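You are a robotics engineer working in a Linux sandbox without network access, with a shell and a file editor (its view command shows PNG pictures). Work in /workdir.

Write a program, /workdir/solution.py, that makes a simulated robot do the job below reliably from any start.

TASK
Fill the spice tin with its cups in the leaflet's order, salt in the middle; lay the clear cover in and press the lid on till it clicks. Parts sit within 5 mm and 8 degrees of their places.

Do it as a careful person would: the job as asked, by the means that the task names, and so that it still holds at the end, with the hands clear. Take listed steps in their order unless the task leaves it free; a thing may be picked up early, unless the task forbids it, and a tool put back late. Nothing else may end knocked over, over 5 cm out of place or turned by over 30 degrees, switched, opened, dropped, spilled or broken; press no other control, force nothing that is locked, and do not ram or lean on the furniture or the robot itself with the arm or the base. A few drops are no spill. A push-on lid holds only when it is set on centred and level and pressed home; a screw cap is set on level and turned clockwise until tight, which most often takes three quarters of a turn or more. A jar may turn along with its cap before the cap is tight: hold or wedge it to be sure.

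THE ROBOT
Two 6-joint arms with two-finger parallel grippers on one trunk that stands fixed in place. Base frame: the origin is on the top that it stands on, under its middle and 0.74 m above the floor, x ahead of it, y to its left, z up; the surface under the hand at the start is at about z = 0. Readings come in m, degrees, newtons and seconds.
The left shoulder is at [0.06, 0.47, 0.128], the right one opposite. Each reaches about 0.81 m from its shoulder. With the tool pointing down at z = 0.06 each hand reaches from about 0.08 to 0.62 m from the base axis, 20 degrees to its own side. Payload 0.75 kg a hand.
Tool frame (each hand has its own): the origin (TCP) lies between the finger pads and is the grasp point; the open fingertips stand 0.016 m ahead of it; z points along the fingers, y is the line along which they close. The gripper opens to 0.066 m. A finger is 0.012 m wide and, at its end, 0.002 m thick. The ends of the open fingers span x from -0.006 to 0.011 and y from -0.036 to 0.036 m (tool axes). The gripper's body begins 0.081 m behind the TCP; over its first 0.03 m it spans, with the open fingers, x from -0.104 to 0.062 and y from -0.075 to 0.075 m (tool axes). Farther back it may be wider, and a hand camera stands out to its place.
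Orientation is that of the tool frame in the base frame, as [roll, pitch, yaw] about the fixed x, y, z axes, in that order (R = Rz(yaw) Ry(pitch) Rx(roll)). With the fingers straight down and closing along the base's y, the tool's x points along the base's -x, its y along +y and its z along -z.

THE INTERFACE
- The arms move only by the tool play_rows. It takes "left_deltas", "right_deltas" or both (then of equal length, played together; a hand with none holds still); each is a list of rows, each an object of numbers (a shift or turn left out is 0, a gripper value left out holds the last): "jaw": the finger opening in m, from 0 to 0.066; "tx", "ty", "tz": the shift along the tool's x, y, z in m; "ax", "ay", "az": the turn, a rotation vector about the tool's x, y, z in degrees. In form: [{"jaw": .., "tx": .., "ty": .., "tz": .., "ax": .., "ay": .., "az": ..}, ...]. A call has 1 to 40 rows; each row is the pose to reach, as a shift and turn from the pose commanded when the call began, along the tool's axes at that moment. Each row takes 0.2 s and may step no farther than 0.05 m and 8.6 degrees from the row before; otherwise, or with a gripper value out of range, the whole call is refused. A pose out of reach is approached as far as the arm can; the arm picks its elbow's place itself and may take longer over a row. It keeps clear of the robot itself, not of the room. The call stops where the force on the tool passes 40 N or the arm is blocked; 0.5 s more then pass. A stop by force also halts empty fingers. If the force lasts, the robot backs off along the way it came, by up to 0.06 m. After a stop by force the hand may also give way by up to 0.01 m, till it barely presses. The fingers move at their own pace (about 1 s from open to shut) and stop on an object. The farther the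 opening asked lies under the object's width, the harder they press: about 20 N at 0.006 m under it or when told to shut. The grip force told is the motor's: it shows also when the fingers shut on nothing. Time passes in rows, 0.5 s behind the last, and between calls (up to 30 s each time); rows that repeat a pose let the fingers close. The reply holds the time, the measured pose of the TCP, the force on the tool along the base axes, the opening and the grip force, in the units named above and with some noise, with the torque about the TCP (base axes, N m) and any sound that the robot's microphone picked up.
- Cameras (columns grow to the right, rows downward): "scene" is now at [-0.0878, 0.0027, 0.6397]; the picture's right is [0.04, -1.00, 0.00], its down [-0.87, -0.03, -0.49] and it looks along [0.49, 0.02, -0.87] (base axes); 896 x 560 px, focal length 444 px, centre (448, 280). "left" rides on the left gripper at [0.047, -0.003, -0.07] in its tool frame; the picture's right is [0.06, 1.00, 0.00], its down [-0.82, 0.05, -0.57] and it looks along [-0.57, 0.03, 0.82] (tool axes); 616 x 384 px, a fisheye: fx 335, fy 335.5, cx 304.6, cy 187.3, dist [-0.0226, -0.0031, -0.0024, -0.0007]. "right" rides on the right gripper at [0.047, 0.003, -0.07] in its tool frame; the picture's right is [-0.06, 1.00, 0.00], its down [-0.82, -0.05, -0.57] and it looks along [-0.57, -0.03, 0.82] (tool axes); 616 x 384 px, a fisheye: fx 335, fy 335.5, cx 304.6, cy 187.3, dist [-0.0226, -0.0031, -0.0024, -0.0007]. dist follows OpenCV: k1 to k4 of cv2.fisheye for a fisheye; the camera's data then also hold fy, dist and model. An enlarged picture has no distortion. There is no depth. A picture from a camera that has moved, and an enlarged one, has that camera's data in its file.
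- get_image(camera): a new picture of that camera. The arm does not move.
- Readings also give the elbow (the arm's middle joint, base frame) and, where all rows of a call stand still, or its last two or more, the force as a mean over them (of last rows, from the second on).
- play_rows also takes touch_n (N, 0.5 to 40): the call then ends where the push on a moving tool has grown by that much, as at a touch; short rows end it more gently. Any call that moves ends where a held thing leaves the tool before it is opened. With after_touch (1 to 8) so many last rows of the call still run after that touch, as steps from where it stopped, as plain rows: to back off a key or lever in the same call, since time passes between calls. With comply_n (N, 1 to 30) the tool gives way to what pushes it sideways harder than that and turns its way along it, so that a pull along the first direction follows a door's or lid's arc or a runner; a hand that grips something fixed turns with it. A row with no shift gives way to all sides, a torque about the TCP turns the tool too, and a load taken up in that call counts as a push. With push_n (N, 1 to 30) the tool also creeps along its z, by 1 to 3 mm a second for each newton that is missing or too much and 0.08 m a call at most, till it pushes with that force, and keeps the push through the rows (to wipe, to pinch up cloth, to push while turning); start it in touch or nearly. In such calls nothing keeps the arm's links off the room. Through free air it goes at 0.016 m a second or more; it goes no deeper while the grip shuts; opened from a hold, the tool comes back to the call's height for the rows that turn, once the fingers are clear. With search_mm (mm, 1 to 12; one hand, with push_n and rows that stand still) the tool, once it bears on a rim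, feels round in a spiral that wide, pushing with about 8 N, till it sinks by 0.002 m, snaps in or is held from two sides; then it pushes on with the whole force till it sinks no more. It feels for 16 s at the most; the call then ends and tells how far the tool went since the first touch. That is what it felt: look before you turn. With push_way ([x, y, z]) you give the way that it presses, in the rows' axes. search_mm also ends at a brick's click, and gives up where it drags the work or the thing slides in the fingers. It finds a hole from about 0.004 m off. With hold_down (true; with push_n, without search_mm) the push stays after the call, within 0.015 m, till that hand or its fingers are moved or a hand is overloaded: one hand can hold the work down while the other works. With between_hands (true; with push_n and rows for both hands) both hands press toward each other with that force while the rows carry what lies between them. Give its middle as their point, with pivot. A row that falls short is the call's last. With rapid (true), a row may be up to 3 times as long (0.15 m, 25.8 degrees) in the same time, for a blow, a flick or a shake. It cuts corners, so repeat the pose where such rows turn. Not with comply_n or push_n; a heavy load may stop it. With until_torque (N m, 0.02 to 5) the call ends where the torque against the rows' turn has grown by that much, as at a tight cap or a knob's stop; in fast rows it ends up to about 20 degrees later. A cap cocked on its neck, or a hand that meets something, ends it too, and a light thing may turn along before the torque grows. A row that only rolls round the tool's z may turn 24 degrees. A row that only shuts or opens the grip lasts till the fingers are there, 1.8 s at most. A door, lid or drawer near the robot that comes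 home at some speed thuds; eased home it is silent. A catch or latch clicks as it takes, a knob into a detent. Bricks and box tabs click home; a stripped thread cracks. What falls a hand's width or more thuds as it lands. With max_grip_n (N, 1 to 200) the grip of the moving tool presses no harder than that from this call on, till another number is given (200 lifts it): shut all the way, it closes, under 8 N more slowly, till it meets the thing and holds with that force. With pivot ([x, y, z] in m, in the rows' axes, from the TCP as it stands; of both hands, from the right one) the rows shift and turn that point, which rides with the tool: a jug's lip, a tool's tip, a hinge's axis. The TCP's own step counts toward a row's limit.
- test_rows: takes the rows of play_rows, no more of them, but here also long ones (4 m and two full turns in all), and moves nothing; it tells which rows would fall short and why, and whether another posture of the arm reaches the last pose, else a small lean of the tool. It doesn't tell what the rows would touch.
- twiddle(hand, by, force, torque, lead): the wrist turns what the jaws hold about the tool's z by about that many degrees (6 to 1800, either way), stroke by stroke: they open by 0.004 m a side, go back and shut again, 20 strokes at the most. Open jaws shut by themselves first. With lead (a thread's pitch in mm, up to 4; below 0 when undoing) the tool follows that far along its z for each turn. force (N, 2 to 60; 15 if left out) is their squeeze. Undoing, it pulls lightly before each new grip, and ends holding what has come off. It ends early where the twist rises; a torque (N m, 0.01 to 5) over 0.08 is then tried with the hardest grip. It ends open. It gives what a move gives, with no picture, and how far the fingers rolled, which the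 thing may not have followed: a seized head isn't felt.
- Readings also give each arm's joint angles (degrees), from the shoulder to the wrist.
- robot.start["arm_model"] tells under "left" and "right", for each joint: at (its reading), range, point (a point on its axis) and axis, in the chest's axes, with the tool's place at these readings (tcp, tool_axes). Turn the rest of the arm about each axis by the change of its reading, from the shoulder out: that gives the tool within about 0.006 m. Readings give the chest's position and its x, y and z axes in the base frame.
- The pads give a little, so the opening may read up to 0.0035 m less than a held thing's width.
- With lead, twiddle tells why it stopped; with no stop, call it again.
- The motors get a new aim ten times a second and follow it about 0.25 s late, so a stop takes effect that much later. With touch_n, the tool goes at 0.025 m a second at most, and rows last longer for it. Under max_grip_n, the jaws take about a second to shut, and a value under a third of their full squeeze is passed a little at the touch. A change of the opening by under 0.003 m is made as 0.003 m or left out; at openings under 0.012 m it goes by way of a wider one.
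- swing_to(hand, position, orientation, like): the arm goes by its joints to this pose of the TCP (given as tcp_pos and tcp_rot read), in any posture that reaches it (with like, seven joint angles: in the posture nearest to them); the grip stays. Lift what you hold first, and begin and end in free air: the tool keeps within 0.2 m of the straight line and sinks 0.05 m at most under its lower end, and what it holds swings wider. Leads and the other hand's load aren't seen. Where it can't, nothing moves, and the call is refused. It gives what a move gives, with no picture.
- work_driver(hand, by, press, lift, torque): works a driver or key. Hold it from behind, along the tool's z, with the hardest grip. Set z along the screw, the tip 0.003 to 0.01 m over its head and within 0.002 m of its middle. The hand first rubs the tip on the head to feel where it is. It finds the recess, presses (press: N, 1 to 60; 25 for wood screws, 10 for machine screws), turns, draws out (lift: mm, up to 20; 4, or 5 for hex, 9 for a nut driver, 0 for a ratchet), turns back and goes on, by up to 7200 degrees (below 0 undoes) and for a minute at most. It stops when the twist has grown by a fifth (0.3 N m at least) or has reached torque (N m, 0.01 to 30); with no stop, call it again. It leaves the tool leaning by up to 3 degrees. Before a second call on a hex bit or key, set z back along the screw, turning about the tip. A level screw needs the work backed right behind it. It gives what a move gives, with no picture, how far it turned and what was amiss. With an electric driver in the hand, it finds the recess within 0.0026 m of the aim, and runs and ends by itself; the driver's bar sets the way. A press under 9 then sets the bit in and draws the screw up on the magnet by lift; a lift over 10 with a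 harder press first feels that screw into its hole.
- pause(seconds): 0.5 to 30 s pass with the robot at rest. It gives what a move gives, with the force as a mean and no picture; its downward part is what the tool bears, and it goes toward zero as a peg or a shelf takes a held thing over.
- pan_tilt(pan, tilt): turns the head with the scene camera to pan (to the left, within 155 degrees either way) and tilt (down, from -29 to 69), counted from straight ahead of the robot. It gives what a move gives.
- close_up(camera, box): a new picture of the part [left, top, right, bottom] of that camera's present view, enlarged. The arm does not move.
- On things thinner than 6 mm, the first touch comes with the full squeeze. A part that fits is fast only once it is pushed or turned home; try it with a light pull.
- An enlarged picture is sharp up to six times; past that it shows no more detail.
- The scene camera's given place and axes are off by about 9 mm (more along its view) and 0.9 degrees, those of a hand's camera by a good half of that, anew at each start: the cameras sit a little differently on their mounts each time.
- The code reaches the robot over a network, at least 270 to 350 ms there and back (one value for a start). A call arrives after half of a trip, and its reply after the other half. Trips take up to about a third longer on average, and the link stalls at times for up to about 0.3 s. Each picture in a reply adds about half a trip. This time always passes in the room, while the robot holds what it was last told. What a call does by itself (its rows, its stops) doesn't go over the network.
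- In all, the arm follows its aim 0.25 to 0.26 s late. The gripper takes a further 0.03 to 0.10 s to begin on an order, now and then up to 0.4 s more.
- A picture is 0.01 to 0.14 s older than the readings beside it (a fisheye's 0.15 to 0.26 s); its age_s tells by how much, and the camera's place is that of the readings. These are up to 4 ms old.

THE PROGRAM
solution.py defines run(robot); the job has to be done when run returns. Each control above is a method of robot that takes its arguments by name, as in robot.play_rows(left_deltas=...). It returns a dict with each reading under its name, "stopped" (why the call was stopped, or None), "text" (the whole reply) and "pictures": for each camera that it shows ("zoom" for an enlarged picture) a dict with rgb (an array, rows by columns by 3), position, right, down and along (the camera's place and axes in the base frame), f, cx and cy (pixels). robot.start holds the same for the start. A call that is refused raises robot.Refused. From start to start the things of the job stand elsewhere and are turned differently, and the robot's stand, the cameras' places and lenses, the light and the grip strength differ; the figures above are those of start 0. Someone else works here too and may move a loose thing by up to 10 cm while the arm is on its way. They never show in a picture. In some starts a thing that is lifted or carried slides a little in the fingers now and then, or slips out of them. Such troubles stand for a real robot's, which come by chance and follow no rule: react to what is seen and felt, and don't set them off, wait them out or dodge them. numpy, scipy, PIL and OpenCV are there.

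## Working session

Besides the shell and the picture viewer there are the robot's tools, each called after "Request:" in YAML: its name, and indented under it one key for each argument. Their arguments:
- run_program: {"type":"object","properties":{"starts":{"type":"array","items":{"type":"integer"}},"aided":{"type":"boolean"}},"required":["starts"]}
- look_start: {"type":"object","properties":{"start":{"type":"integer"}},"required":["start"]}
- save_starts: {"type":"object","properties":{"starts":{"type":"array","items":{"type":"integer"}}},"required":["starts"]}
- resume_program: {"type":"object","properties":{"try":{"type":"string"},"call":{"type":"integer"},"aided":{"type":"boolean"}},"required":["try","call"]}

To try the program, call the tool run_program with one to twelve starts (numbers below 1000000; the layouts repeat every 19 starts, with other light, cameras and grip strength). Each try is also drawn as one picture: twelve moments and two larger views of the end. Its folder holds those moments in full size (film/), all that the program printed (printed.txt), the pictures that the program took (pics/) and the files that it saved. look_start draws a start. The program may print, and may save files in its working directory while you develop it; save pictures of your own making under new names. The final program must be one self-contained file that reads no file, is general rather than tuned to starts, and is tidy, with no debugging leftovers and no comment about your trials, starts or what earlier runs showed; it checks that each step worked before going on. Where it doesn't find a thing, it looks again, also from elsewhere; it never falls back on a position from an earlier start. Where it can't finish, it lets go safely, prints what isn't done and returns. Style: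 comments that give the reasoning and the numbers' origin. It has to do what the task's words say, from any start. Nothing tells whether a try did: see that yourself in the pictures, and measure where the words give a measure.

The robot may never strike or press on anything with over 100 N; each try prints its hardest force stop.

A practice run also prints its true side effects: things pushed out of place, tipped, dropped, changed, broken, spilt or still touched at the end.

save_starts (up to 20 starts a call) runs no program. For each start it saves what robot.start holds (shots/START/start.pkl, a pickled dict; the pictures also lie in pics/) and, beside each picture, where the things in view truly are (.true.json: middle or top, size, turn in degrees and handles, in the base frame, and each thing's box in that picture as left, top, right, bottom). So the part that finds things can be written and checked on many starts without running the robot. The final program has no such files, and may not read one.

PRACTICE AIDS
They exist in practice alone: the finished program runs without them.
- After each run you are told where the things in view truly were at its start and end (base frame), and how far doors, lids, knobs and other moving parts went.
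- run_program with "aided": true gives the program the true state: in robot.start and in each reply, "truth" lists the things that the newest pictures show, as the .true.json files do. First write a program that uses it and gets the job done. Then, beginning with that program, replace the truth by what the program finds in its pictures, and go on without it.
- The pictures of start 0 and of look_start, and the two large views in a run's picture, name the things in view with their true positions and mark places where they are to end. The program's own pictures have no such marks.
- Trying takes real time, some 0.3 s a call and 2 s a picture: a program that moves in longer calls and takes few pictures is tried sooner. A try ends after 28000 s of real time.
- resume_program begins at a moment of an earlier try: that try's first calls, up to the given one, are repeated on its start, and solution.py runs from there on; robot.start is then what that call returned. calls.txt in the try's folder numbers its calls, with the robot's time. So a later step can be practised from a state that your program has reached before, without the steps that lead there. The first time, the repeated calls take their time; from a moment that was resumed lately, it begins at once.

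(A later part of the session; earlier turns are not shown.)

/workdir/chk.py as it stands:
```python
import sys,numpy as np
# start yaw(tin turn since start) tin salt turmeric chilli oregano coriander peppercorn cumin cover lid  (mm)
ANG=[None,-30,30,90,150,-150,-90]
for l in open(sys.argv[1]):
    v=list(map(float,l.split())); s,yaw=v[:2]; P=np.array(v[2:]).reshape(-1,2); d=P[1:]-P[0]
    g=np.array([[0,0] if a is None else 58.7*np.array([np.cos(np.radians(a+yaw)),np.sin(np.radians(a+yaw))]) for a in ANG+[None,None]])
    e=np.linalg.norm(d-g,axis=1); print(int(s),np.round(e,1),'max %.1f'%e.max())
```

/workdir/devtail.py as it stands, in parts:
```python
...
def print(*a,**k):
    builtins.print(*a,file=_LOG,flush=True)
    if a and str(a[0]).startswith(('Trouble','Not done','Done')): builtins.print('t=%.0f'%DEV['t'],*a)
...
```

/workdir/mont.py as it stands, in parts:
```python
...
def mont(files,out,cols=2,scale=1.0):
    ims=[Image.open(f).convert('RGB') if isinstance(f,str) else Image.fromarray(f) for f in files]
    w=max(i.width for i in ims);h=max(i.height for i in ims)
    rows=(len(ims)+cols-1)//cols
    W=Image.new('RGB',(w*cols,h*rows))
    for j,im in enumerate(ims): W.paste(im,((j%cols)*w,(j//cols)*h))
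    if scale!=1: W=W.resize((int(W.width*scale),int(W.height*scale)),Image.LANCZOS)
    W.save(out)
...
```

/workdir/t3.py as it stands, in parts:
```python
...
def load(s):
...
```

View /workdir/pics/m136.png

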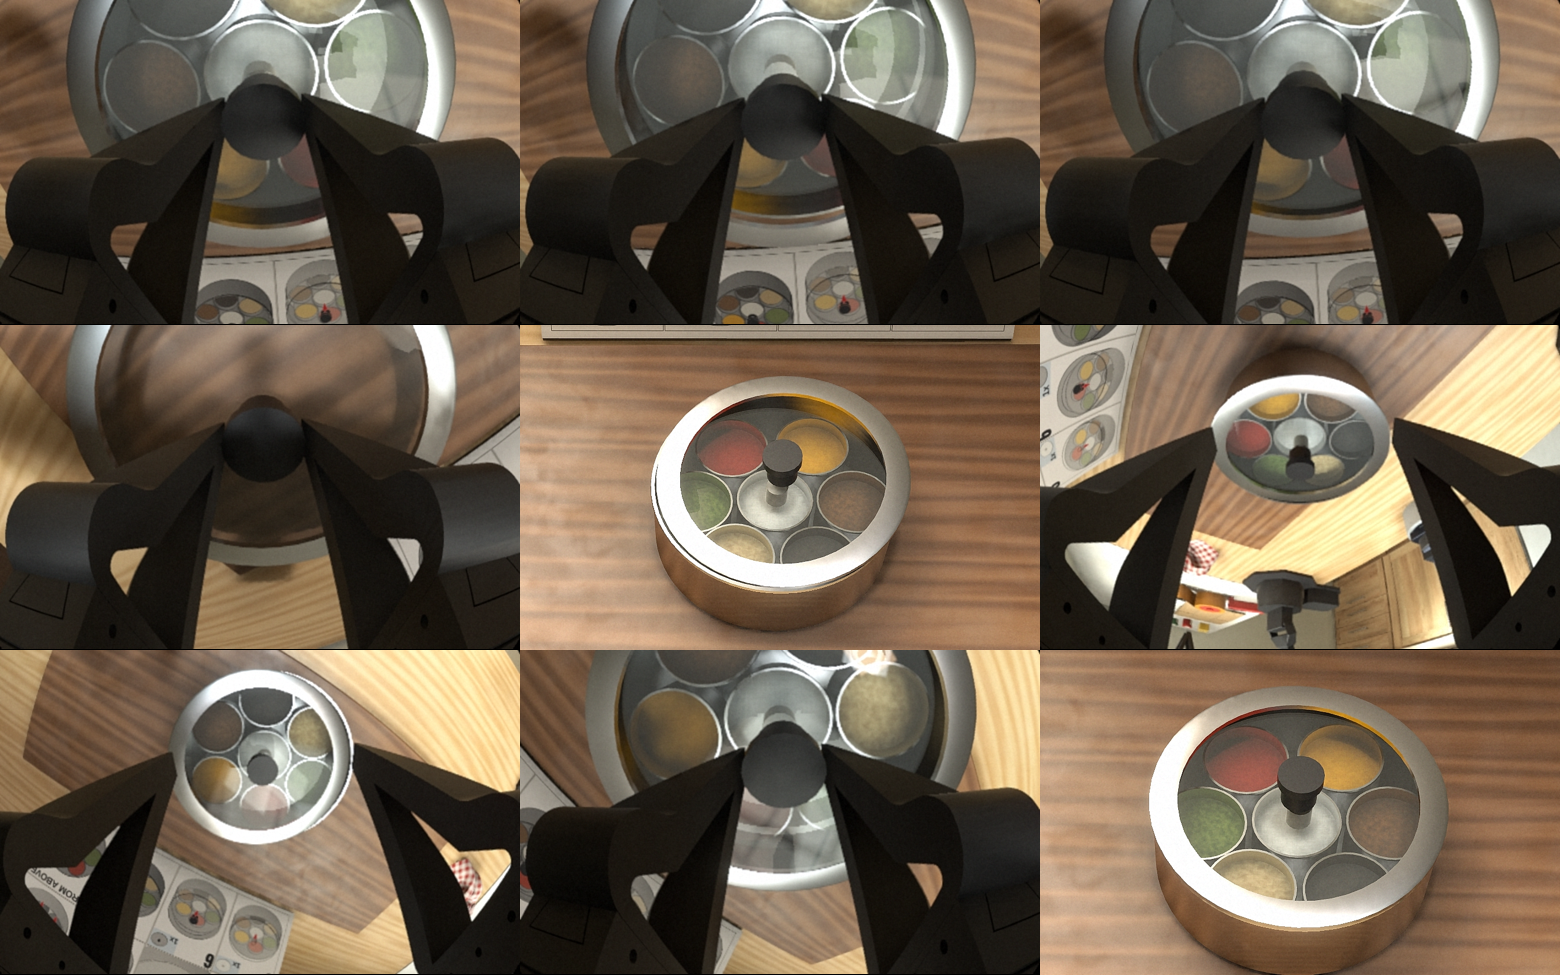

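View /workdir/pics/m046.png

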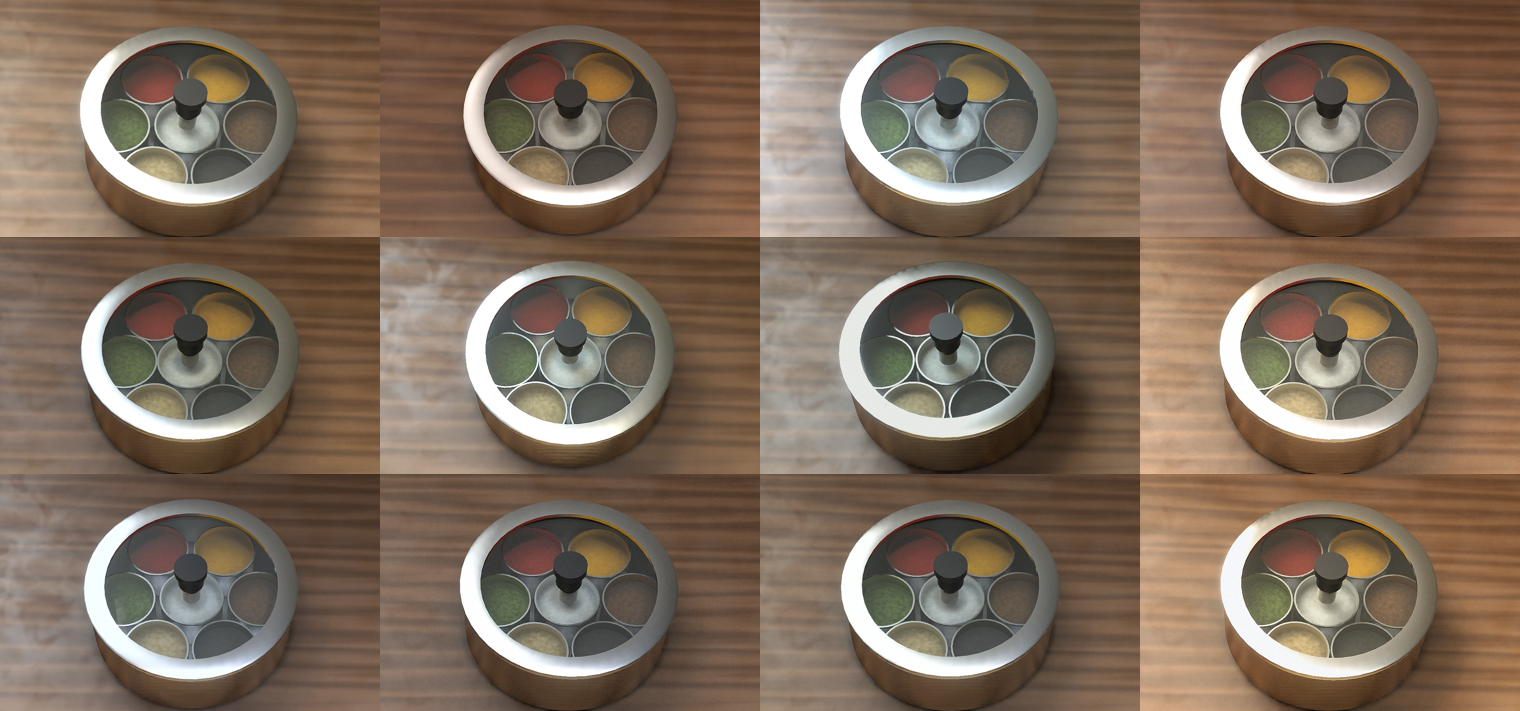

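Request:
run_program:
  starts: [141,142,143,144,145,146,147,148,149,150,151,152]

```text
start 141: the program ran to its end; ended at 591 s after 331 calls; force stops 0; side effects: none; picture: runs/047_start141/film.png
truly, at the start (base frame, m): round spice tin middle [0.316, -0.058, 0.043], turned -90.0 degrees; salt cup middle [0.238, -0.335, 0.031], turned -77.0 degrees; turmeric cup middle [0.265, 0.114, 0.031], turned -107.0 degrees; chilli cup middle [0.473, -0.059, 0.031], turned -90.0 degrees; oregano cup middle [0.255, -0.21, 0.031], turned -90.0 degrees; coriander cup middle [0.474, 0.029, 0.031], turned -90.0 degrees; peppercorn cup middle [0.169, 0.096, 0.019], turned 32.0 degrees; cumin cup middle [0.473, -0.147, 0.031], turned -90.0 degrees; clear cover middle [0.411, 0.173, 0.021], turned -90.0 degrees; spice tin lid middle [0.435, -0.387, 0.028], turned -97.0 degrees; dark wooden board middle [0.361, -0.059, 0.006], turned -90.0 degrees; spice tin leaflet middle [0.625, -0.055, 0.133], turned -90.0 degrees; red napkin middle [0.356, 0.435, 0.021], its own corners [[0.315, 0.456, 0.001], [0.341, 0.335, 0.003], [0.331, 0.495, 0.03], [0.366, 0.523, 0.001]], 20% lying open
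truly, at the end (base frame, m): round spice tin middle [0.318, -0.057, 0.043], turned -90.0 degrees; salt cup middle [0.318, -0.056, 0.035], turned -106.0 degrees; turmeric cup middle [0.367, -0.088, 0.035], turned -71.0 degrees; chilli cup middle [0.37, -0.028, 0.035], turned -152.0 degrees; oregano cup middle [0.317, 0.002, 0.035], turned -8.0 degrees; coriander cup middle [0.266, -0.028, 0.035], turned -11.0 degrees; peppercorn cup middle [0.267, -0.087, 0.035], turned 86.0 degrees; cumin cup middle [0.318, -0.117, 0.035], turned -152.0 degrees; clear cover middle [0.317, -0.057, 0.063], turned -70.0 degrees; spice tin lid middle [0.318, -0.057, 0.084], turned -42.0 degrees; red napkin middle [0.356, 0.435, 0.021], its own corners [[0.315, 0.456, 0.001], [0.341, 0.335, 0.003], [0.331, 0.495, 0.03], [0.366, 0.523, 0.001]], 20% lying open; red tape gun middle [0.159, 0.716, 0.029], turned 10.0 degrees; dark wooden board middle [0.361, -0.059, 0.006], turned -90.0 degrees
Done: the cups, the cover and the lid are in their places.

start 142: the program ran to its end; ended at 607 s after 361 calls; force stops 0; side effects: none; picture: runs/047_start142/film.png
truly, at the start (base frame, m): round spice tin middle [0.32, -0.055, 0.043], turned -90.0 degrees; salt cup middle [0.213, -0.355, 0.031], turned -86.0 degrees; turmeric cup middle [0.237, 0.246, 0.031], turned 12.0 degrees; chilli cup middle [0.477, -0.055, 0.031], turned -90.0 degrees; oregano cup middle [0.161, -0.137, 0.019], turned 90.0 degrees; coriander cup middle [0.477, 0.033, 0.031], turned -90.0 degrees; peppercorn cup middle [0.161, 0.094, 0.019], turned 178.0 degrees; cumin cup middle [0.477, -0.143, 0.031], turned -90.0 degrees; clear cover middle [0.413, 0.177, 0.021], turned -90.0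 degrees; spice tin lid middle [0.413, -0.287, 0.029], turned -90.0 degrees; dark wooden board middle [0.365, -0.055, 0.006], turned -90.0 degrees; spice tin leaflet middle [0.625, -0.055, 0.133], turned -90.0 degrees; red napkin middle [0.356, 0.435, 0.021], its own corners [[0.315, 0.456, 0.001], [0.341, 0.335, 0.003], [0.331, 0.495, 0.03], [0.366, 0.523, 0.001]], 20% lying open
truly, at the end (base frame, m): round spice tin middle [0.321, -0.056, 0.043], turned -90.0 degrees; salt cup middle [0.321, -0.055, 0.035], turned -126.0 degrees; turmeric cup middle [0.372, -0.086, 0.035], turned 42.0 degrees; chilli cup middle [0.372, -0.025, 0.035], turned -155.0 degrees; oregano cup middle [0.32, 0.002, 0.035], turned 50.0 degrees; coriander cup middle [0.268, -0.027, 0.035], turned -12.0 degrees; peppercorn cup middle [0.269, -0.086, 0.035], turned -121.0 degrees; cumin cup middle [0.32, -0.115, 0.035], turned -158.0 degrees; clear cover middle [0.321, -0.056, 0.063], turned -150.0 degrees; spice tin lid middle [0.321, -0.056, 0.084], turned -60.0 degrees; red napkin middle [0.356, 0.435, 0.021], its own corners [[0.315, 0.456, 0.001], [0.341, 0.335, 0.003], [0.331, 0.495, 0.03], [0.366, 0.523, 0.001]], 20% lying open; red tape gun middle [0.159, 0.716, 0.029], turned 10.0 degrees
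Done: the cups, the cover and the lid are in their places.

start 143: the program ran to its end; ended at 556 s after 323 calls; force stops 0; side effects: none; picture: runs/047_start143/film.png
truly, at the start (base frame, m): round spice tin middle [0.315, -0.027, 0.043], turned 81.0 degrees; salt cup middle [0.264, -0.316, 0.031], turned -102.0 degrees; turmeric cup middle [0.274, 0.264, 0.031], turned -17.0 degrees; chilli cup middle [0.477, -0.055, 0.031], turned -90.0 degrees; oregano cup middle [0.179, -0.226, 0.019], turned 129.0 degrees; coriander cup middle [0.477, 0.033, 0.031], turned -90.0 degrees; peppercorn cup middle [0.186, 0.177, 0.025], turned 94.0 degrees; cumin cup middle [0.477, -0.143, 0.031], turned -90.0 degrees; clear cover middle [0.413, 0.177, 0.021], turned -90.0 degrees; spice tin lid middle [0.413, -0.287, 0.029], turned -90.0 degrees; red napkin middle [0.356, 0.435, 0.021], its own corners [[0.315, 0.455, 0.001], [0.341, 0.335, 0.003], [0.331, 0.495, 0.03], [0.366, 0.523, 0.001]], 20% lying open; dark wooden board middle [0.365, -0.055, 0.006], turned -90.0 degrees; spice tin leaflet middle [0.625, -0.055, 0.133], turned -90.0 degrees
truly, at the end (base frame, m): round spice tin middle [0.316, -0.027, 0.043], turned 81.0 degrees; salt cup middle [0.316, -0.027, 0.035], turned 39.0 degrees; turmeric cup middle [0.367, -0.056, 0.035], turned 13.0 degrees; chilli cup middle [0.367, 0.004, 0.035], turned -114.0 degrees; oregano cup middle [0.315, 0.031, 0.035], turned -165.0 degrees; coriander cup middle [0.264, 0.002, 0.035], turned 105.0 degrees; peppercorn cup middle [0.264, -0.056, 0.035], turned 84.0 degrees; cumin cup middle [0.315, -0.086, 0.035], turned -154.0 degrees; clear cover middle [0.317, -0.026, 0.063], turned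 15.0 degrees; spice tin lid middle [0.316, -0.027, 0.084], turned 60.0 degrees; red napkin middle [0.356, 0.435, 0.021], its own corners [[0.315, 0.455, 0.001], [0.341, 0.335, 0.003], [0.331, 0.495, 0.03], [0.366, 0.523, 0.001]], 20% lying open; red tape gun middle [0.159, 0.716, 0.029], turned 10.0 degrees
Done: the cups, the cover and the lid are in their places.

start 144: the program ran to its end; ended at 564 s after 317 calls; force stops 0; side effects: none; picture: runs/047_start144/film.png
truly, at the start (base frame, m): round spice tin middle [0.267, 0.043, 0.043], turned -90.0 degrees; salt cup middle [0.201, -0.288, 0.031], turned 92.0 degrees; turmeric cup middle [0.205, 0.317, 0.031], turned 105.0 degrees; chilli cup middle [0.406, 0.051, 0.031], turned 87.0 degrees; oregano cup middle [0.149, -0.118, 0.029], turned 74.0 degrees; coriander cup middle [0.424, 0.132, 0.031], turned -90.0 degrees; peppercorn cup middle [0.219, 0.211, 0.031], turned 115.0 degrees; cumin cup middle [0.425, -0.044, 0.031], turned -90.0 degrees; clear cover middle [0.36, 0.275, 0.021], turned -90.0 degrees; spice tin lid middle [0.361, -0.189, 0.029], turned -90.0 degrees; red napkin middle [0.306, 0.535, 0.021], its own corners [[0.265, 0.555, 0.001], [0.291, 0.435, 0.003], [0.281, 0.595, 0.03], [0.316, 0.623, 0.001]], 20% lying open; dark wooden board middle [0.312, 0.043, 0.006], turned -90.0 degrees
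truly, at the end (base frame, m): round spice tin middle [0.268, 0.044, 0.043], turned -90.0 degrees; salt cup middle [0.265, 0.045, 0.035], turned 101.0 degrees; turmeric cup middle [0.319, 0.012, 0.035], turned 32.0 degrees; chilli cup middle [0.319, 0.071, 0.035], turned 122.0 degrees; oregano cup middle [0.267, 0.101, 0.035], turned -1.0 degrees; coriander cup middle [0.216, 0.074, 0.035], turned 12.0 degrees; peppercorn cup middle [0.216, 0.016, 0.035], turned 26.0 degrees; cumin cup middle [0.266, -0.015, 0.035], turned -130.0 degrees; clear cover middle [0.268, 0.043, 0.063], turned -100.0 degrees; spice tin lid middle [0.268, 0.044, 0.084], turned 15.0 degrees; red napkin middle [0.306, 0.535, 0.021], its own corners [[0.265, 0.555, 0.001], [0.291, 0.435, 0.003], [0.281, 0.595, 0.03], [0.316, 0.623, 0.001]], 20% lying open; red tape gun middle [0.109, 0.816, 0.029], turned 10.0 degrees
Done: the cups, the cover and the lid are in their places.

start 145: the program ran to its end; ended at 592 s after 358 calls; force stops 0; side effects: none; picture: runs/047_start145/film.png
truly, at the start (base frame, m): round spice tin middle [0.32, -0.055, 0.043], turned -90.0 degrees; salt cup middle [0.234, -0.372, 0.031], turned 15.0 degrees; turmeric cup middle [0.259, 0.255, 0.031], turned 121.0 degrees; chilli cup middle [0.477, -0.055, 0.031], turned -90.0 degrees; oregano cup middle [0.161, -0.121, 0.019], turned -155.0 degrees; coriander cup middle [0.477, 0.033, 0.031], turned -90.0 degrees; peppercorn cup middle [0.174, 0.035, 0.019], turned -165.0 degrees; cumin cup middle [0.477, -0.143, 0.031], turned -90.0 degrees; clear cover middle [0.413, 0.177, 0.021], turned -90.0 degrees; spice tin lid middle [0.413, -0.287, 0.029], turned -90.0 degrees; dark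 wooden board middle [0.365, -0.055, 0.006], turned -90.0 degrees; red napkin middle [0.356, 0.435, 0.021], its own corners [[0.315, 0.456, 0.001], [0.341, 0.335, 0.003], [0.331, 0.495, 0.03], [0.366, 0.523, 0.001]], 20% lying open; spice tin leaflet middle [0.625, -0.055, 0.133], turned -90.0 degrees
truly, at the end (base frame, m): round spice tin middle [0.324, -0.052, 0.043], turned -89.0 degrees; salt cup middle [0.324, -0.052, 0.035], turned -4.0 degrees; turmeric cup middle [0.376, -0.082, 0.035], turned 146.0 degrees; chilli cup middle [0.373, -0.023, 0.035], turned -113.0 degrees; oregano cup middle [0.324, 0.007, 0.035], turned 165.0 degrees; coriander cup middle [0.271, -0.024, 0.035], turned -20.0 degrees; peppercorn cup middle [0.271, -0.082, 0.035], turned -135.0 degrees; cumin cup middle [0.323, -0.112, 0.035], turned -159.0 degrees; clear cover middle [0.324, -0.052, 0.063], turned -80.0 degrees; spice tin lid middle [0.324, -0.052, 0.084], turned -61.0 degrees; red napkin middle [0.356, 0.435, 0.021], its own corners [[0.315, 0.456, 0.001], [0.341, 0.335, 0.003], [0.331, 0.495, 0.03], [0.366, 0.523, 0.001]], 20% lying open; red tape gun middle [0.159, 0.716, 0.029], turned 10.0 degrees
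Done: the cups, the cover and the lid are in their places.

start 146: the program ran to its end; ended at 652 s after 363 calls; force stops 0; side effects: none; picture: runs/047_start146/film.png
truly, at the start (base frame, m): round spice tin middle [0.27, -0.005, 0.043], turned -90.0 degrees; salt cup middle [0.187, -0.337, 0.031], turned -106.0 degrees; turmeric cup middle [0.201, 0.346, 0.028], turned -89.0 degrees; chilli cup middle [0.427, -0.005, 0.031], turned -90.0 degrees; oregano cup middle [0.145, -0.209, 0.027], turned 122.0 degrees; coriander cup middle [0.427, 0.083, 0.031], turned -90.0 degrees; peppercorn cup middle [0.189, 0.195, 0.031], turned -46.0 degrees; cumin cup middle [0.427, -0.093, 0.031], turned -90.0 degrees; clear cover middle [0.363, 0.227, 0.021], turned -90.0 degrees; spice tin lid middle [0.363, -0.237, 0.029], turned -90.0 degrees; dark wooden board middle [0.315, -0.005, 0.006], turned -90.0 degrees; spice tin leaflet middle [0.575, -0.005, 0.133], turned -90.0 degrees; red napkin middle [0.306, 0.485, 0.021], its own corners [[0.265, 0.505, 0.001], [0.291, 0.385, 0.003], [0.281, 0.545, 0.03], [0.316, 0.573, 0.001]], 20% lying open
truly, at the end (base frame, m): round spice tin middle [0.27, -0.002, 0.043], turned -91.0 degrees; salt cup middle [0.27, -0.001, 0.035], turned -147.0 degrees; turmeric cup middle [0.32, -0.032, 0.035], turned 87.0 degrees; chilli cup middle [0.321, 0.029, 0.035], turned -144.0 degrees; oregano cup middle [0.269, 0.056, 0.035], turned 58.0 degrees; coriander cup middle [0.219, 0.029, 0.035], turned -30.0 degrees; peppercorn cup middle [0.219, -0.03, 0.035], turned -137.0 degrees; cumin cup middle [0.27, -0.061, 0.035], turned -146.0 degrees; clear cover middle [0.27, -0.002, 0.063], turned 0.0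 degrees; spice tin lid middle [0.27, -0.002, 0.084], turned -70.0 degrees; red napkin middle [0.306, 0.485, 0.021], its own corners [[0.265, 0.505, 0.001], [0.291, 0.385, 0.003], [0.281, 0.545, 0.03], [0.316, 0.573, 0.001]], 20% lying open; red tape gun middle [0.109, 0.766, 0.029], turned 10.0 degrees
Trouble: the left arm was stopped in row 6 (left hand): the held thing left the tool; the commanded pose is now the measured one
Done: the cups, the cover and the lid are in their places.

start 147: the program ran to its end; ended at 582 s after 338 calls; force stops 0; side effects: none; picture: runs/047_start147/film.png
truly, at the start (base frame, m): round spice tin middle [0.32, -0.055, 0.043], turned -90.0 degrees; salt cup middle [0.264, -0.359, 0.031], turned 82.0 degrees; turmeric cup middle [0.176, 0.109, 0.019], turned -6.0 degrees; chilli cup middle [0.477, -0.055, 0.031], turned -90.0 degrees; oregano cup middle [0.223, -0.203, 0.031], turned -14.0 degrees; coriander cup middle [0.477, 0.033, 0.031], turned -90.0 degrees; peppercorn cup middle [0.258, 0.16, 0.031], turned -12.0 degrees; cumin cup middle [0.477, -0.143, 0.031], turned -90.0 degrees; clear cover middle [0.413, 0.177, 0.021], turned -90.0 degrees; spice tin lid middle [0.413, -0.287, 0.029], turned -90.0 degrees; dark wooden board middle [0.365, -0.055, 0.006], turned -90.0 degrees; red napkin middle [0.356, 0.435, 0.021], its own corners [[0.315, 0.455, 0.001], [0.341, 0.335, 0.003], [0.331, 0.495, 0.03], [0.366, 0.523, 0.001]], 20% lying open; spice tin leaflet middle [0.629, -0.083, 0.133], turned -90.0 degrees
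truly, at the end (base frame, m): round spice tin middle [0.32, -0.054, 0.043], turned -90.0 degrees; salt cup middle [0.32, -0.053, 0.035], turned 102.0 degrees; turmeric cup middle [0.37, -0.085, 0.035], turned 44.0 degrees; chilli cup middle [0.371, -0.026, 0.035], turned -114.0 degrees; oregano cup middle [0.319, 0.005, 0.035], turned 61.0 degrees; coriander cup middle [0.271, -0.024, 0.035], turned -11.0 degrees; peppercorn cup middle [0.268, -0.084, 0.035], turned 83.0 degrees; cumin cup middle [0.319, -0.113, 0.035], turned -159.0 degrees; clear cover middle [0.321, -0.054, 0.063], turned -65.0 degrees; spice tin lid middle [0.32, -0.054, 0.084], turned -55.0 degrees; red napkin middle [0.356, 0.435, 0.021], its own corners [[0.315, 0.455, 0.001], [0.341, 0.335, 0.003], [0.331, 0.495, 0.03], [0.366, 0.523, 0.001]], 20% lying open; red tape gun middle [0.159, 0.716, 0.029], turned 10.0 degrees
Done: the cups, the cover and the lid are in their places.

start 148: the program ran to its end; ended at 636 s after 377 calls; force stops 0; side effects: none; picture: runs/047_start148/film.png
truly, at the start (base frame, m): round spice tin middle [0.316, -0.06, 0.043], turned -91.0 degrees; salt cup middle [0.21, -0.385, 0.031], turned -7.0 degrees; turmeric cup middle [0.193, 0.265, 0.027], turned -90.0 degrees; chilli cup middle [0.473, -0.061, 0.031], turned -91.0 degrees; oregano cup middle [0.245, -0.215, 0.031], turned -145.0 degrees; coriander cup middle [0.462, 0.025, 0.031], turned 171.0 degrees; peppercorn cup middle [0.228, 0.111, 0.031], turned 24.0 degrees; cumin cup middle [0.472, -0.149, 0.031], turned -91.0 degrees; clear cover middle [0.411, 0.171, 0.021], turned -91.0 degrees; spice tin lid middle [0.406, -0.293, 0.029], turned -91.0 degrees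; dark wooden board middle [0.361, -0.06, 0.006], turned -91.0 degrees; spice tin leaflet middle [0.631, -0.068, 0.133], turned -91.0 degrees; red napkin middle [0.356, 0.435, 0.021], its own corners [[0.315, 0.456, 0.001], [0.341, 0.335, 0.003], [0.331, 0.495, 0.03], [0.366, 0.523, 0.001]], 20% lying open
truly, at the end (base frame, m): round spice tin middle [0.316, -0.063, 0.043], turned -90.0 degrees; salt cup middle [0.316, -0.063, 0.035], turned 15.0 degrees; turmeric cup middle [0.367, -0.093, 0.035], turned 26.0 degrees; chilli cup middle [0.367, -0.031, 0.035], turned -150.0 degrees; oregano cup middle [0.315, -0.004, 0.035], turned -70.0 degrees; coriander cup middle [0.264, -0.034, 0.035], turned -114.0 degrees; peppercorn cup middle [0.265, -0.093, 0.035], turned 115.0 degrees; cumin cup middle [0.317, -0.121, 0.035], turned -153.0 degrees; clear cover middle [0.316, -0.063, 0.063], turned -71.0 degrees; spice tin lid middle [0.316, -0.063, 0.084], turned -56.0 degrees; red napkin middle [0.356, 0.435, 0.021], its own corners [[0.315, 0.456, 0.001], [0.341, 0.335, 0.003], [0.331, 0.495, 0.03], [0.366, 0.523, 0.001]], 20% lying open; red tape gun middle [0.159, 0.716, 0.029], turned 10.0 degrees
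Trouble: the salt is not where it was
Done: the cups, the cover and the lid are in their places.

start 149: the program ran to its end; ended at 624 s after 343 calls; force stops 0; side effects: none; picture: runs/047_start149/film.png
truly, at the start (base frame, m): round spice tin middle [0.27, -0.005, 0.043], turned -90.0 degrees; salt cup middle [0.143, -0.254, 0.026], turned 19.0 degrees; turmeric cup middle [0.117, 0.205, 0.019], turned 155.0 degrees; chilli cup middle [0.427, -0.005, 0.031], turned -90.0 degrees; oregano cup middle [0.145, -0.153, 0.027], turned -70.0 degrees; coriander cup middle [0.427, 0.083, 0.031], turned -90.0 degrees; peppercorn cup middle [0.198, 0.314, 0.031], turned 124.0 degrees; cumin cup middle [0.427, -0.093, 0.031], turned -90.0 degrees; clear cover middle [0.363, 0.227, 0.021], turned -90.0 degrees; spice tin lid middle [0.363, -0.237, 0.029], turned -90.0 degrees; dark wooden board middle [0.315, -0.005, 0.006], turned -90.0 degrees; spice tin leaflet middle [0.579, -0.069, 0.133], turned -91.0 degrees; red napkin middle [0.306, 0.485, 0.021], its own corners [[0.265, 0.505, 0.001], [0.291, 0.385, 0.003], [0.281, 0.545, 0.03], [0.316, 0.573, 0.001]], 20% lying open
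truly, at the end (base frame, m): round spice tin middle [0.27, -0.005, 0.043], turned -90.0 degrees; salt cup middle [0.27, -0.004, 0.035], turned -103.0 degrees; turmeric cup middle [0.322, -0.035, 0.035], turned -120.0 degrees; chilli cup middle [0.321, 0.025, 0.035], turned -145.0 degrees; oregano cup middle [0.272, 0.051, 0.035], turned -135.0 degrees; coriander cup middle [0.219, 0.026, 0.035], turned 15.0 degrees; peppercorn cup middle [0.219, -0.033, 0.035], turned 144.0 degrees; cumin cup middle [0.269, -0.064, 0.035], turned -145.0 degrees; clear cover middle [0.271, -0.005, 0.063], turned -90.0 degrees; spice tin lid middle [0.27, -0.005, 0.084], turned 50.0 degrees; red napkin middle [0.306, 0.485, 0.021], its own corners [[0.265, 0.505, 0.001], [0.291, 0.385, 0.003], [0.281, 0.545, 0.03], [0.316, 0.573, 0.001]], 20% lying open; red tape gun middle [0.109, 0.766, 0.029], turned 10.0 degrees
Done: the cups, the cover and the lid are in their places.

start 150: the program ran to its end; ended at 620 s after 358 calls; force stops 0; side effects: none; picture: runs/047_start150/film.png
truly, at the start (base frame, m): round spice tin middle [0.32, -0.055, 0.043], turned -90.0 degrees; salt cup middle [0.229, -0.359, 0.031], turned 87.0 degrees; turmeric cup middle [0.175, 0.045, 0.019], turned 143.0 degrees; chilli cup middle [0.477, -0.055, 0.031], turned -90.0 degrees; oregano cup middle [0.165, -0.095, 0.019], turned 11.0 degrees; coriander cup middle [0.477, 0.033, 0.031], turned -90.0 degrees; peppercorn cup middle [0.161, 0.148, 0.019], turned 65.0 degrees; cumin cup middle [0.477, -0.143, 0.031], turned -90.0 degrees; clear cover middle [0.333, 0.197, 0.021], turned 1.0 degrees; spice tin lid middle [0.413, -0.287, 0.029], turned -90.0 degrees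; dark wooden board middle [0.365, -0.055, 0.006], turned -90.0 degrees; spice tin leaflet middle [0.632, -0.022, 0.133], turned -90.0 degrees; red napkin middle [0.356, 0.435, 0.021], its own corners [[0.315, 0.456, 0.001], [0.341, 0.335, 0.003], [0.331, 0.495, 0.03], [0.366, 0.523, 0.001]], 20% lying open
truly, at the end (base frame, m): round spice tin middle [0.319, -0.056, 0.043], turned -90.0 degrees; salt cup middle [0.32, -0.056, 0.035], turned 62.0 degrees; turmeric cup middle [0.371, -0.086, 0.035], turned -141.0 degrees; chilli cup middle [0.371, -0.026, 0.035], turned -114.0 degrees; oregano cup middle [0.318, 0.003, 0.035], turned -16.0 degrees; coriander cup middle [0.271, -0.026, 0.035], turned -12.0 degrees; peppercorn cup middle [0.268, -0.085, 0.035], turned 127.0 degrees; cumin cup middle [0.319, -0.115, 0.035], turned -153.0 degrees; clear cover middle [0.32, -0.056, 0.063], turned 5.0 degrees; spice tin lid middle [0.319, -0.056, 0.084], turned -55.0 degrees; red napkin middle [0.356, 0.435, 0.021], its own corners [[0.315, 0.456, 0.001], [0.341, 0.335, 0.003], [0.331, 0.495, 0.03], [0.366, 0.523, 0.001]], 20% lying open; red tape gun middle [0.159, 0.716, 0.029], turned 10.0 degrees
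Trouble: the left arm was stopped in row 7 (left hand): the held thing left the tool; the commanded pose is now the measured one
Done: the cups, the cover and the lid are in their places.

start 151: the program ran to its end; ended at 681 s after 390 calls; force stops 0; side effects: none; picture: runs/047_start151/film.png
truly, at the start (base frame, m): round spice tin middle [0.32, -0.055, 0.043], turned -90.0 degrees; salt cup middle [0.175, -0.073, 0.019], turned 95.0 degrees; turmeric cup middle [0.19, 0.253, 0.026], turned -100.0 degrees; chilli cup middle [0.477, -0.055, 0.031], turned -90.0 degrees; oregano cup middle [0.215, -0.342, 0.031], turned 135.0 degrees; coriander cup middle [0.477, 0.033, 0.031], turned -90.0 degrees; peppercorn cup middle [0.278, 0.301, 0.026], turned 17.0 degrees; cumin cup middle [0.477, -0.143, 0.031], turned -90.0 degrees; clear cover middle [0.413, 0.177, 0.021], turned -90.0 degrees; spice tin lid middle [0.413, -0.287, 0.029], turned -90.0 degrees; dark wooden board middle [0.365, -0.055, 0.006], turned -90.0 degrees; red napkin middle [0.356, 0.435, 0.021], its own corners [[0.315, 0.456, 0.001], [0.341, 0.335, 0.003], [0.331, 0.495, 0.03], [0.366, 0.523, 0.001]], 20% lying open; spice tin leaflet middle [0.628, -0.072, 0.133], turned -90.0 degrees
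truly, at the end (base frame, m): round spice tin middle [0.295, 0.016, 0.043], turned -90.0 degrees; salt cup middle [0.295, 0.015, 0.035], turned -155.0 degrees; turmeric cup middle [0.344, -0.015, 0.035], turned 7.0 degrees; chilli cup middle [0.346, 0.044, 0.035], turned -143.0 degrees; oregano cup middle [0.295, 0.073, 0.035], turned -45.0 degrees; coriander cup middle [0.243, 0.045, 0.035], turned 104.0 degrees; peppercorn cup middle [0.243, -0.015, 0.035], turned 121.0 degrees; cumin cup middle [0.296, -0.044, 0.035], turned -136.0 degrees; clear cover middle [0.296, 0.016, 0.063], turned -115.0 degrees; spice tin lid middle [0.295, 0.016, 0.084], turned -15.0 degrees; red napkin middle [0.356, 0.435, 0.021], its own corners [[0.315, 0.456, 0.001], [0.341, 0.335, 0.003], [0.331, 0.495, 0.03], [0.366, 0.523, 0.001]], 20% lying open; red tape gun middle [0.159, 0.716, 0.029], turned 10.0 degrees
Trouble: the fingers did not get down to the salt
Trouble: the right arm was stopped in row 4 (right hand): the held thing left the tool; the commanded pose is now the measured one
Done: the cups, the cover and the lid are in their places.

start 152: the program ran to its end; ended at 640 s after 350 calls; force stops 0; side effects: none; picture: runs/047_start152/film.png
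truly, at the start (base frame, m): round spice tin middle [0.32, -0.005, 0.043], turned -90.0 degrees; salt cup middle [0.186, -0.249, 0.025], turned 154.0 degrees; turmeric cup middle [0.223, 0.32, 0.031], turned 165.0 degrees; chilli cup middle [0.477, -0.005, 0.031], turned -90.0 degrees; oregano cup middle [0.196, -0.156, 0.027], turned 119.0 degrees; coriander cup middle [0.477, 0.083, 0.031], turned -90.0 degrees; peppercorn cup middle [0.198, 0.157, 0.027], turned 71.0 degrees; cumin cup middle [0.465, -0.084, 0.031], turned -13.0 degrees; clear cover middle [0.429, 0.279, 0.021], turned -90.0 degrees; spice tin lid middle [0.413, -0.237, 0.029], turned -90.0 degrees; dark wooden board middle [0.365, -0.005, 0.006], turned -90.0 degrees; red napkin middle [0.356, 0.485, 0.021], its own corners [[0.315, 0.505, 0.001], [0.341, 0.385, 0.003], [0.331, 0.545, 0.03], [0.366, 0.573, 0.001]], 20% lying open; spice tin leaflet middle [0.625, -0.005, 0.133], turned -90.0 degrees
truly, at the end (base frame, m): round spice tin middle [0.322, -0.003, 0.043], turned -90.0 degrees; salt cup middle [0.321, -0.003, 0.035], turned 14.0 degrees; turmeric cup middle [0.372, -0.033, 0.035], turned -115.0 degrees; chilli cup middle [0.373, 0.026, 0.035], turned -155.0 degrees; oregano cup middle [0.322, 0.054, 0.035], turned 56.0 degrees; coriander cup middle [0.271, 0.027, 0.035], turned 105.0 degrees; peppercorn cup middle [0.27, -0.031, 0.035], turned 45.0 degrees; cumin cup middle [0.32, -0.062, 0.035], turned -97.0 degrees; clear cover middle [0.322, -0.003, 0.063], turned -139.0 degrees; spice tin lid middle [0.322, -0.003, 0.084], turned -20.0 degrees; red napkin middle [0.356, 0.485, 0.021], its own corners [[0.315, 0.505, 0.001], [0.341, 0.385, 0.003], [0.331, 0.545, 0.03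], [0.366, 0.573, 0.001]], 20% lying open
Done: the cups, the cover and the lid are in their places.
```

```bash
cd /workdir; cat > e047.txt <<'E'
141 0 318 -57 318 -56 367 -88 370 -28 317 2 266 -28 267 -87 318 -117 317 -57 318 -57
142 0 321 -56 321 -55 372 -86 372 -25 320 2 268 -27 269 -86 320 -115 321 -56 321 -56
143 0 316 -27 316 -27 367 -56 367 4 315 31 264 2 264 -56 315 -86 317 -26 316 -27
144 0 268 44 265 45 319 12 319 71 267 101 216 74 216 16 266 -15 268 43 268 44
145 1 324 -52 324 -52 376 -82 373 -23 324 7 271 -24 271 -82 323 -112 324 -52 324 -52
146 -1 270 -2 270 -1 320 -32 321 29 269 56 219 29 219 -30 270 -61 270 -2 270 -2
147 0 320 -54 320 -53 370 -85 371 -26 319 5 271 -24 268 -84 319 -113 321 -54 320 -54
148 0 316 -63 316 -63 367 -93 367 -31 315 -4 264 -34 265 -93 317 -121 316 -63 316 -63
149 0 270 -5 270 -4 322 -35 321 25 272 51 219 26 219 -33 269 -64 271 -5 270 -5
150 0 319 -56 320 -56 371 -86 371 -26 318 3 271 -26 268 -85 319 -115 320 -56 319 -56
151 0 295 16 295 15 344 -15 346 44 295 73 243 45 243 -15 296 -44 296 16 295 16
152 0 322 -3 321 -3 372 -33 373 26 322 54 271 27 270 -31 320 -62 322 -3 322 -3
E
python chk.py e047.txt; ls shots | head -30 | tr '\n' ' '
```

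```text
141 [1.  2.5 1.2 1.  1.2 0.7 1.3 1.  0. ] max 2.5
142 [1.  0.7 1.7 1.2 2.2 1.3 1.  0.  0. ] max 2.2
143 [0.  0.4 1.7 1.2 1.2 1.2 1.  1.4 0. ] max 1.7
144 [3.2 2.7 2.4 2.  1.3 1.8 2.  1.  0. ] max 3.2
145 [0.  1.7 1.8 1.1 1.7 2.7 2.4 0.  0. ] max 2.7
146 [1.  0.4 2.6 2.1 1.  0.6 1.1 0.  0. ] max 2.6
147 [1.  1.8 1.4 1.  1.9 1.3 1.  1.  0. ] max 1.9
148 [0.  0.7 2.7 1.  1.2 0.7 1.2 0.  0. ] max 2.7
149 [1.  1.3 0.7 3.4 1.7 1.4 1.  1.  0. ] max 3.4
150 [1.  1.3 1.3 1.  2.9 0.4 0.3 1.  0. ] max 2.9
151 [1.  2.5 1.4 1.7 1.2 2.  1.6 1.  0. ] max 2.5
152 [1.  1.1 0.4 1.7 0.7 1.8 2.  0.  0. ] max 2.0
0 1 10 11 12 13 14 15 16 17 18 2 3 4 5 6 7 8 9 
```

View /workdir/runs/047_start151/film.png

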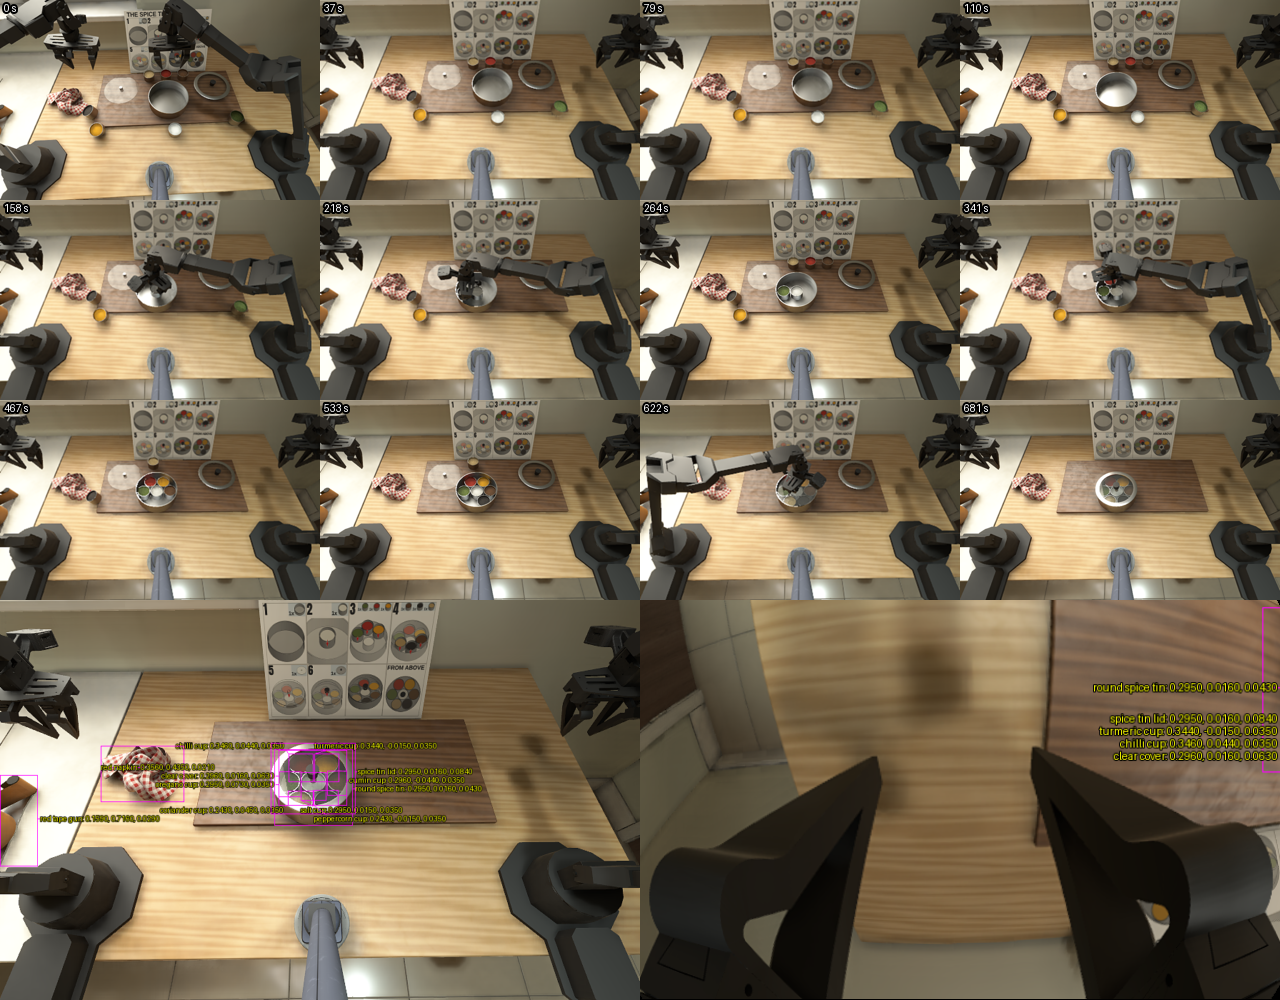

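Request:
look_start:
  start: 143

```text
t: 0.0
left_tcp_pos: [0.4113, 0.3303, 0.2355]
left_tcp_rot: [179.7, -0.7, 179.8]
left_ft_force: [-0.6, -0.2, 0.4]
left_moment: [0.0, -0.04, 0.0]
left_opening: 0.0659
left_gripper_force: 0.0
left_joint angles: [21.7, 4.2, 0.0, 83.5, 0.0, 93.2, 21.4]
left_elbow: [0.1359, 0.44, 0.423]
right_tcp_pos: [0.2779, -0.076, 0.2687]
right_tcp_rot: [-179.3, -0.3, -179.8]
right_ft_force: [0.5, 0.5, -0.7]
right_moment: [-0.02, -0.01, 0.02]
right_opening: 0.0659
right_gripper_force: 0.0
right_joint angles: [61.1, 21.4, 0.0, 52.6, -0.1, 106.8, 60.9]
right_elbow: [0.1399, -0.3259, 0.386]
chest position: [0.0001, 0.0001, 0.1281]
chest axes: [[1.0, 0.0, 0.0], [0.0, 1.0, 0.0], [0.0, 0.0, 1.0]]
head pan, tilt: [-6.4, 59.6]
pictures: runs/048_start143/pics/000_scene.png, runs/048_start143/pics/000_right.png, runs/048_start143/pics/000_left.png
```

```bash
cd /workdir; awk '$2>74 && $2<114' runs/047_start151/calls.txt | awk '{printf "%s:%s:%s  ", $1,$2,$4} END {print ""}' | fold -w 200; ls runs/047_start151/pics | grep png | sed -n 18,42p | tr '\n' ' '; python - <<'E'
import json,glob
for f in sorted(glob.glob('runs/047_start151/pics/0[3-7]*_right.json')):
    j=json.load(open(f)); print(f[-14:], {k:(([round(x,3) for x in v]) if isinstance(v,list) else v) for k,v in j.items() if k in('position','t','along')})
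E
```

```text
32:74.5:close_up  33:75.8:close_up  34:77.2:close_up  35:78.6:close_up  36:79.6:close_up  37:81.1:get_image  38:83.0:play_rows  39:89.6:play_rows  40:89.9:get_image  41:91.6:play_rows  42:91.9:get_ima
ge  43:93.8:play_rows  44:94.8:play_rows  45:95.8:play_rows  46:96.8:play_rows  47:97.9:swing_to  48:99.6:play_rows  49:100.8:play_rows  50:107.2:play_rows  51:108.3:swing_to  52:109.6:pan_tilt  53:10
9.9:get_image  54:110.7:close_up  
041_zoom.png 042_zoom.png 043_zoom.png 044_zoom.png 045_zoom.png 047_zoom.png 048_scene.png 052_right.png 054_right.png 068_scene.png 069_zoom.png 070_zoom.png 071_zoom.png 072_zoom.png 074_zoom.png 075_zoom.png 076_zoom.png 077_scene.png 081_right.png 083_right.png 090_right.png 094_right.png 098_right.png 111_zoom.png 112_zoom.png 030_right.json {'position': [0.355, -0.069, 0.321], 'along': [-0.249, 0.089, -0.964]}
033_right.json {'position': [0.263, -0.092, 0.313], 'along': [0.361, 0.236, -0.902]}
035_right.json {'position': [0.257, -0.029, 0.314], 'along': [0.411, -0.124, -0.903]}
038_right.json {'position': [0.315, -0.024, 0.322], 'along': [0.133, -0.231, -0.964]}
052_right.json {'position': [0.152, -0.071, 0.171], 'along': [0.415, -0.041, -0.909]}
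054_right.json {'position': [0.149, -0.069, 0.148], 'along': [0.416, -0.039, -0.909]}
```

View /workdir/runs/048_start143/pics/000_scene.png

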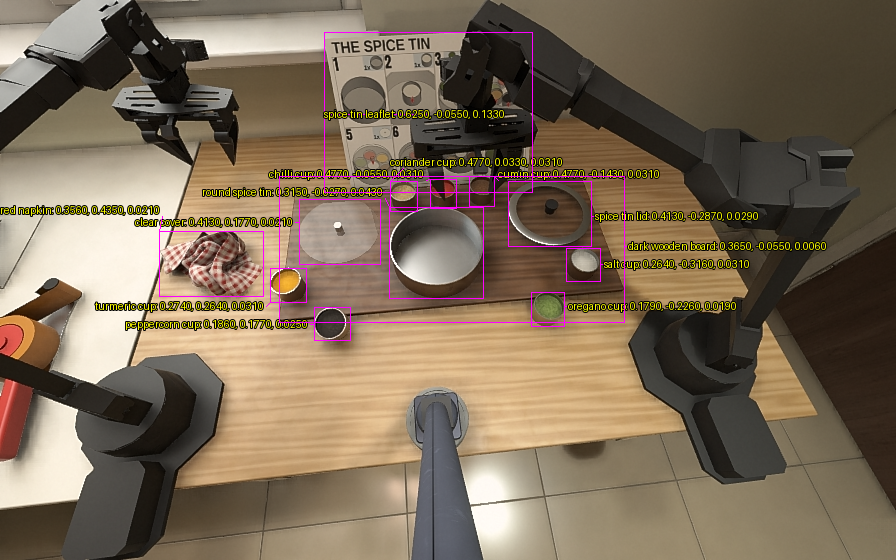

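```bash
cd /workdir; python - <<'E'
from mont import mont
from PIL import Image
import numpy as np
P='runs/047_start151/pics/'
ims=[]
for f in ['048_scene','052_right','054_right','068_scene','081_right','083_right']:
    im=Image.open(P+f+'.png').convert('RGB'); s=min(520/im.width,330/im.height); ims.append(np.array(im.resize((int(im.width*s),int(im.height*s)))))
mont(ims,'pics/m151.png',3)
E
```

```text
(no output)
```

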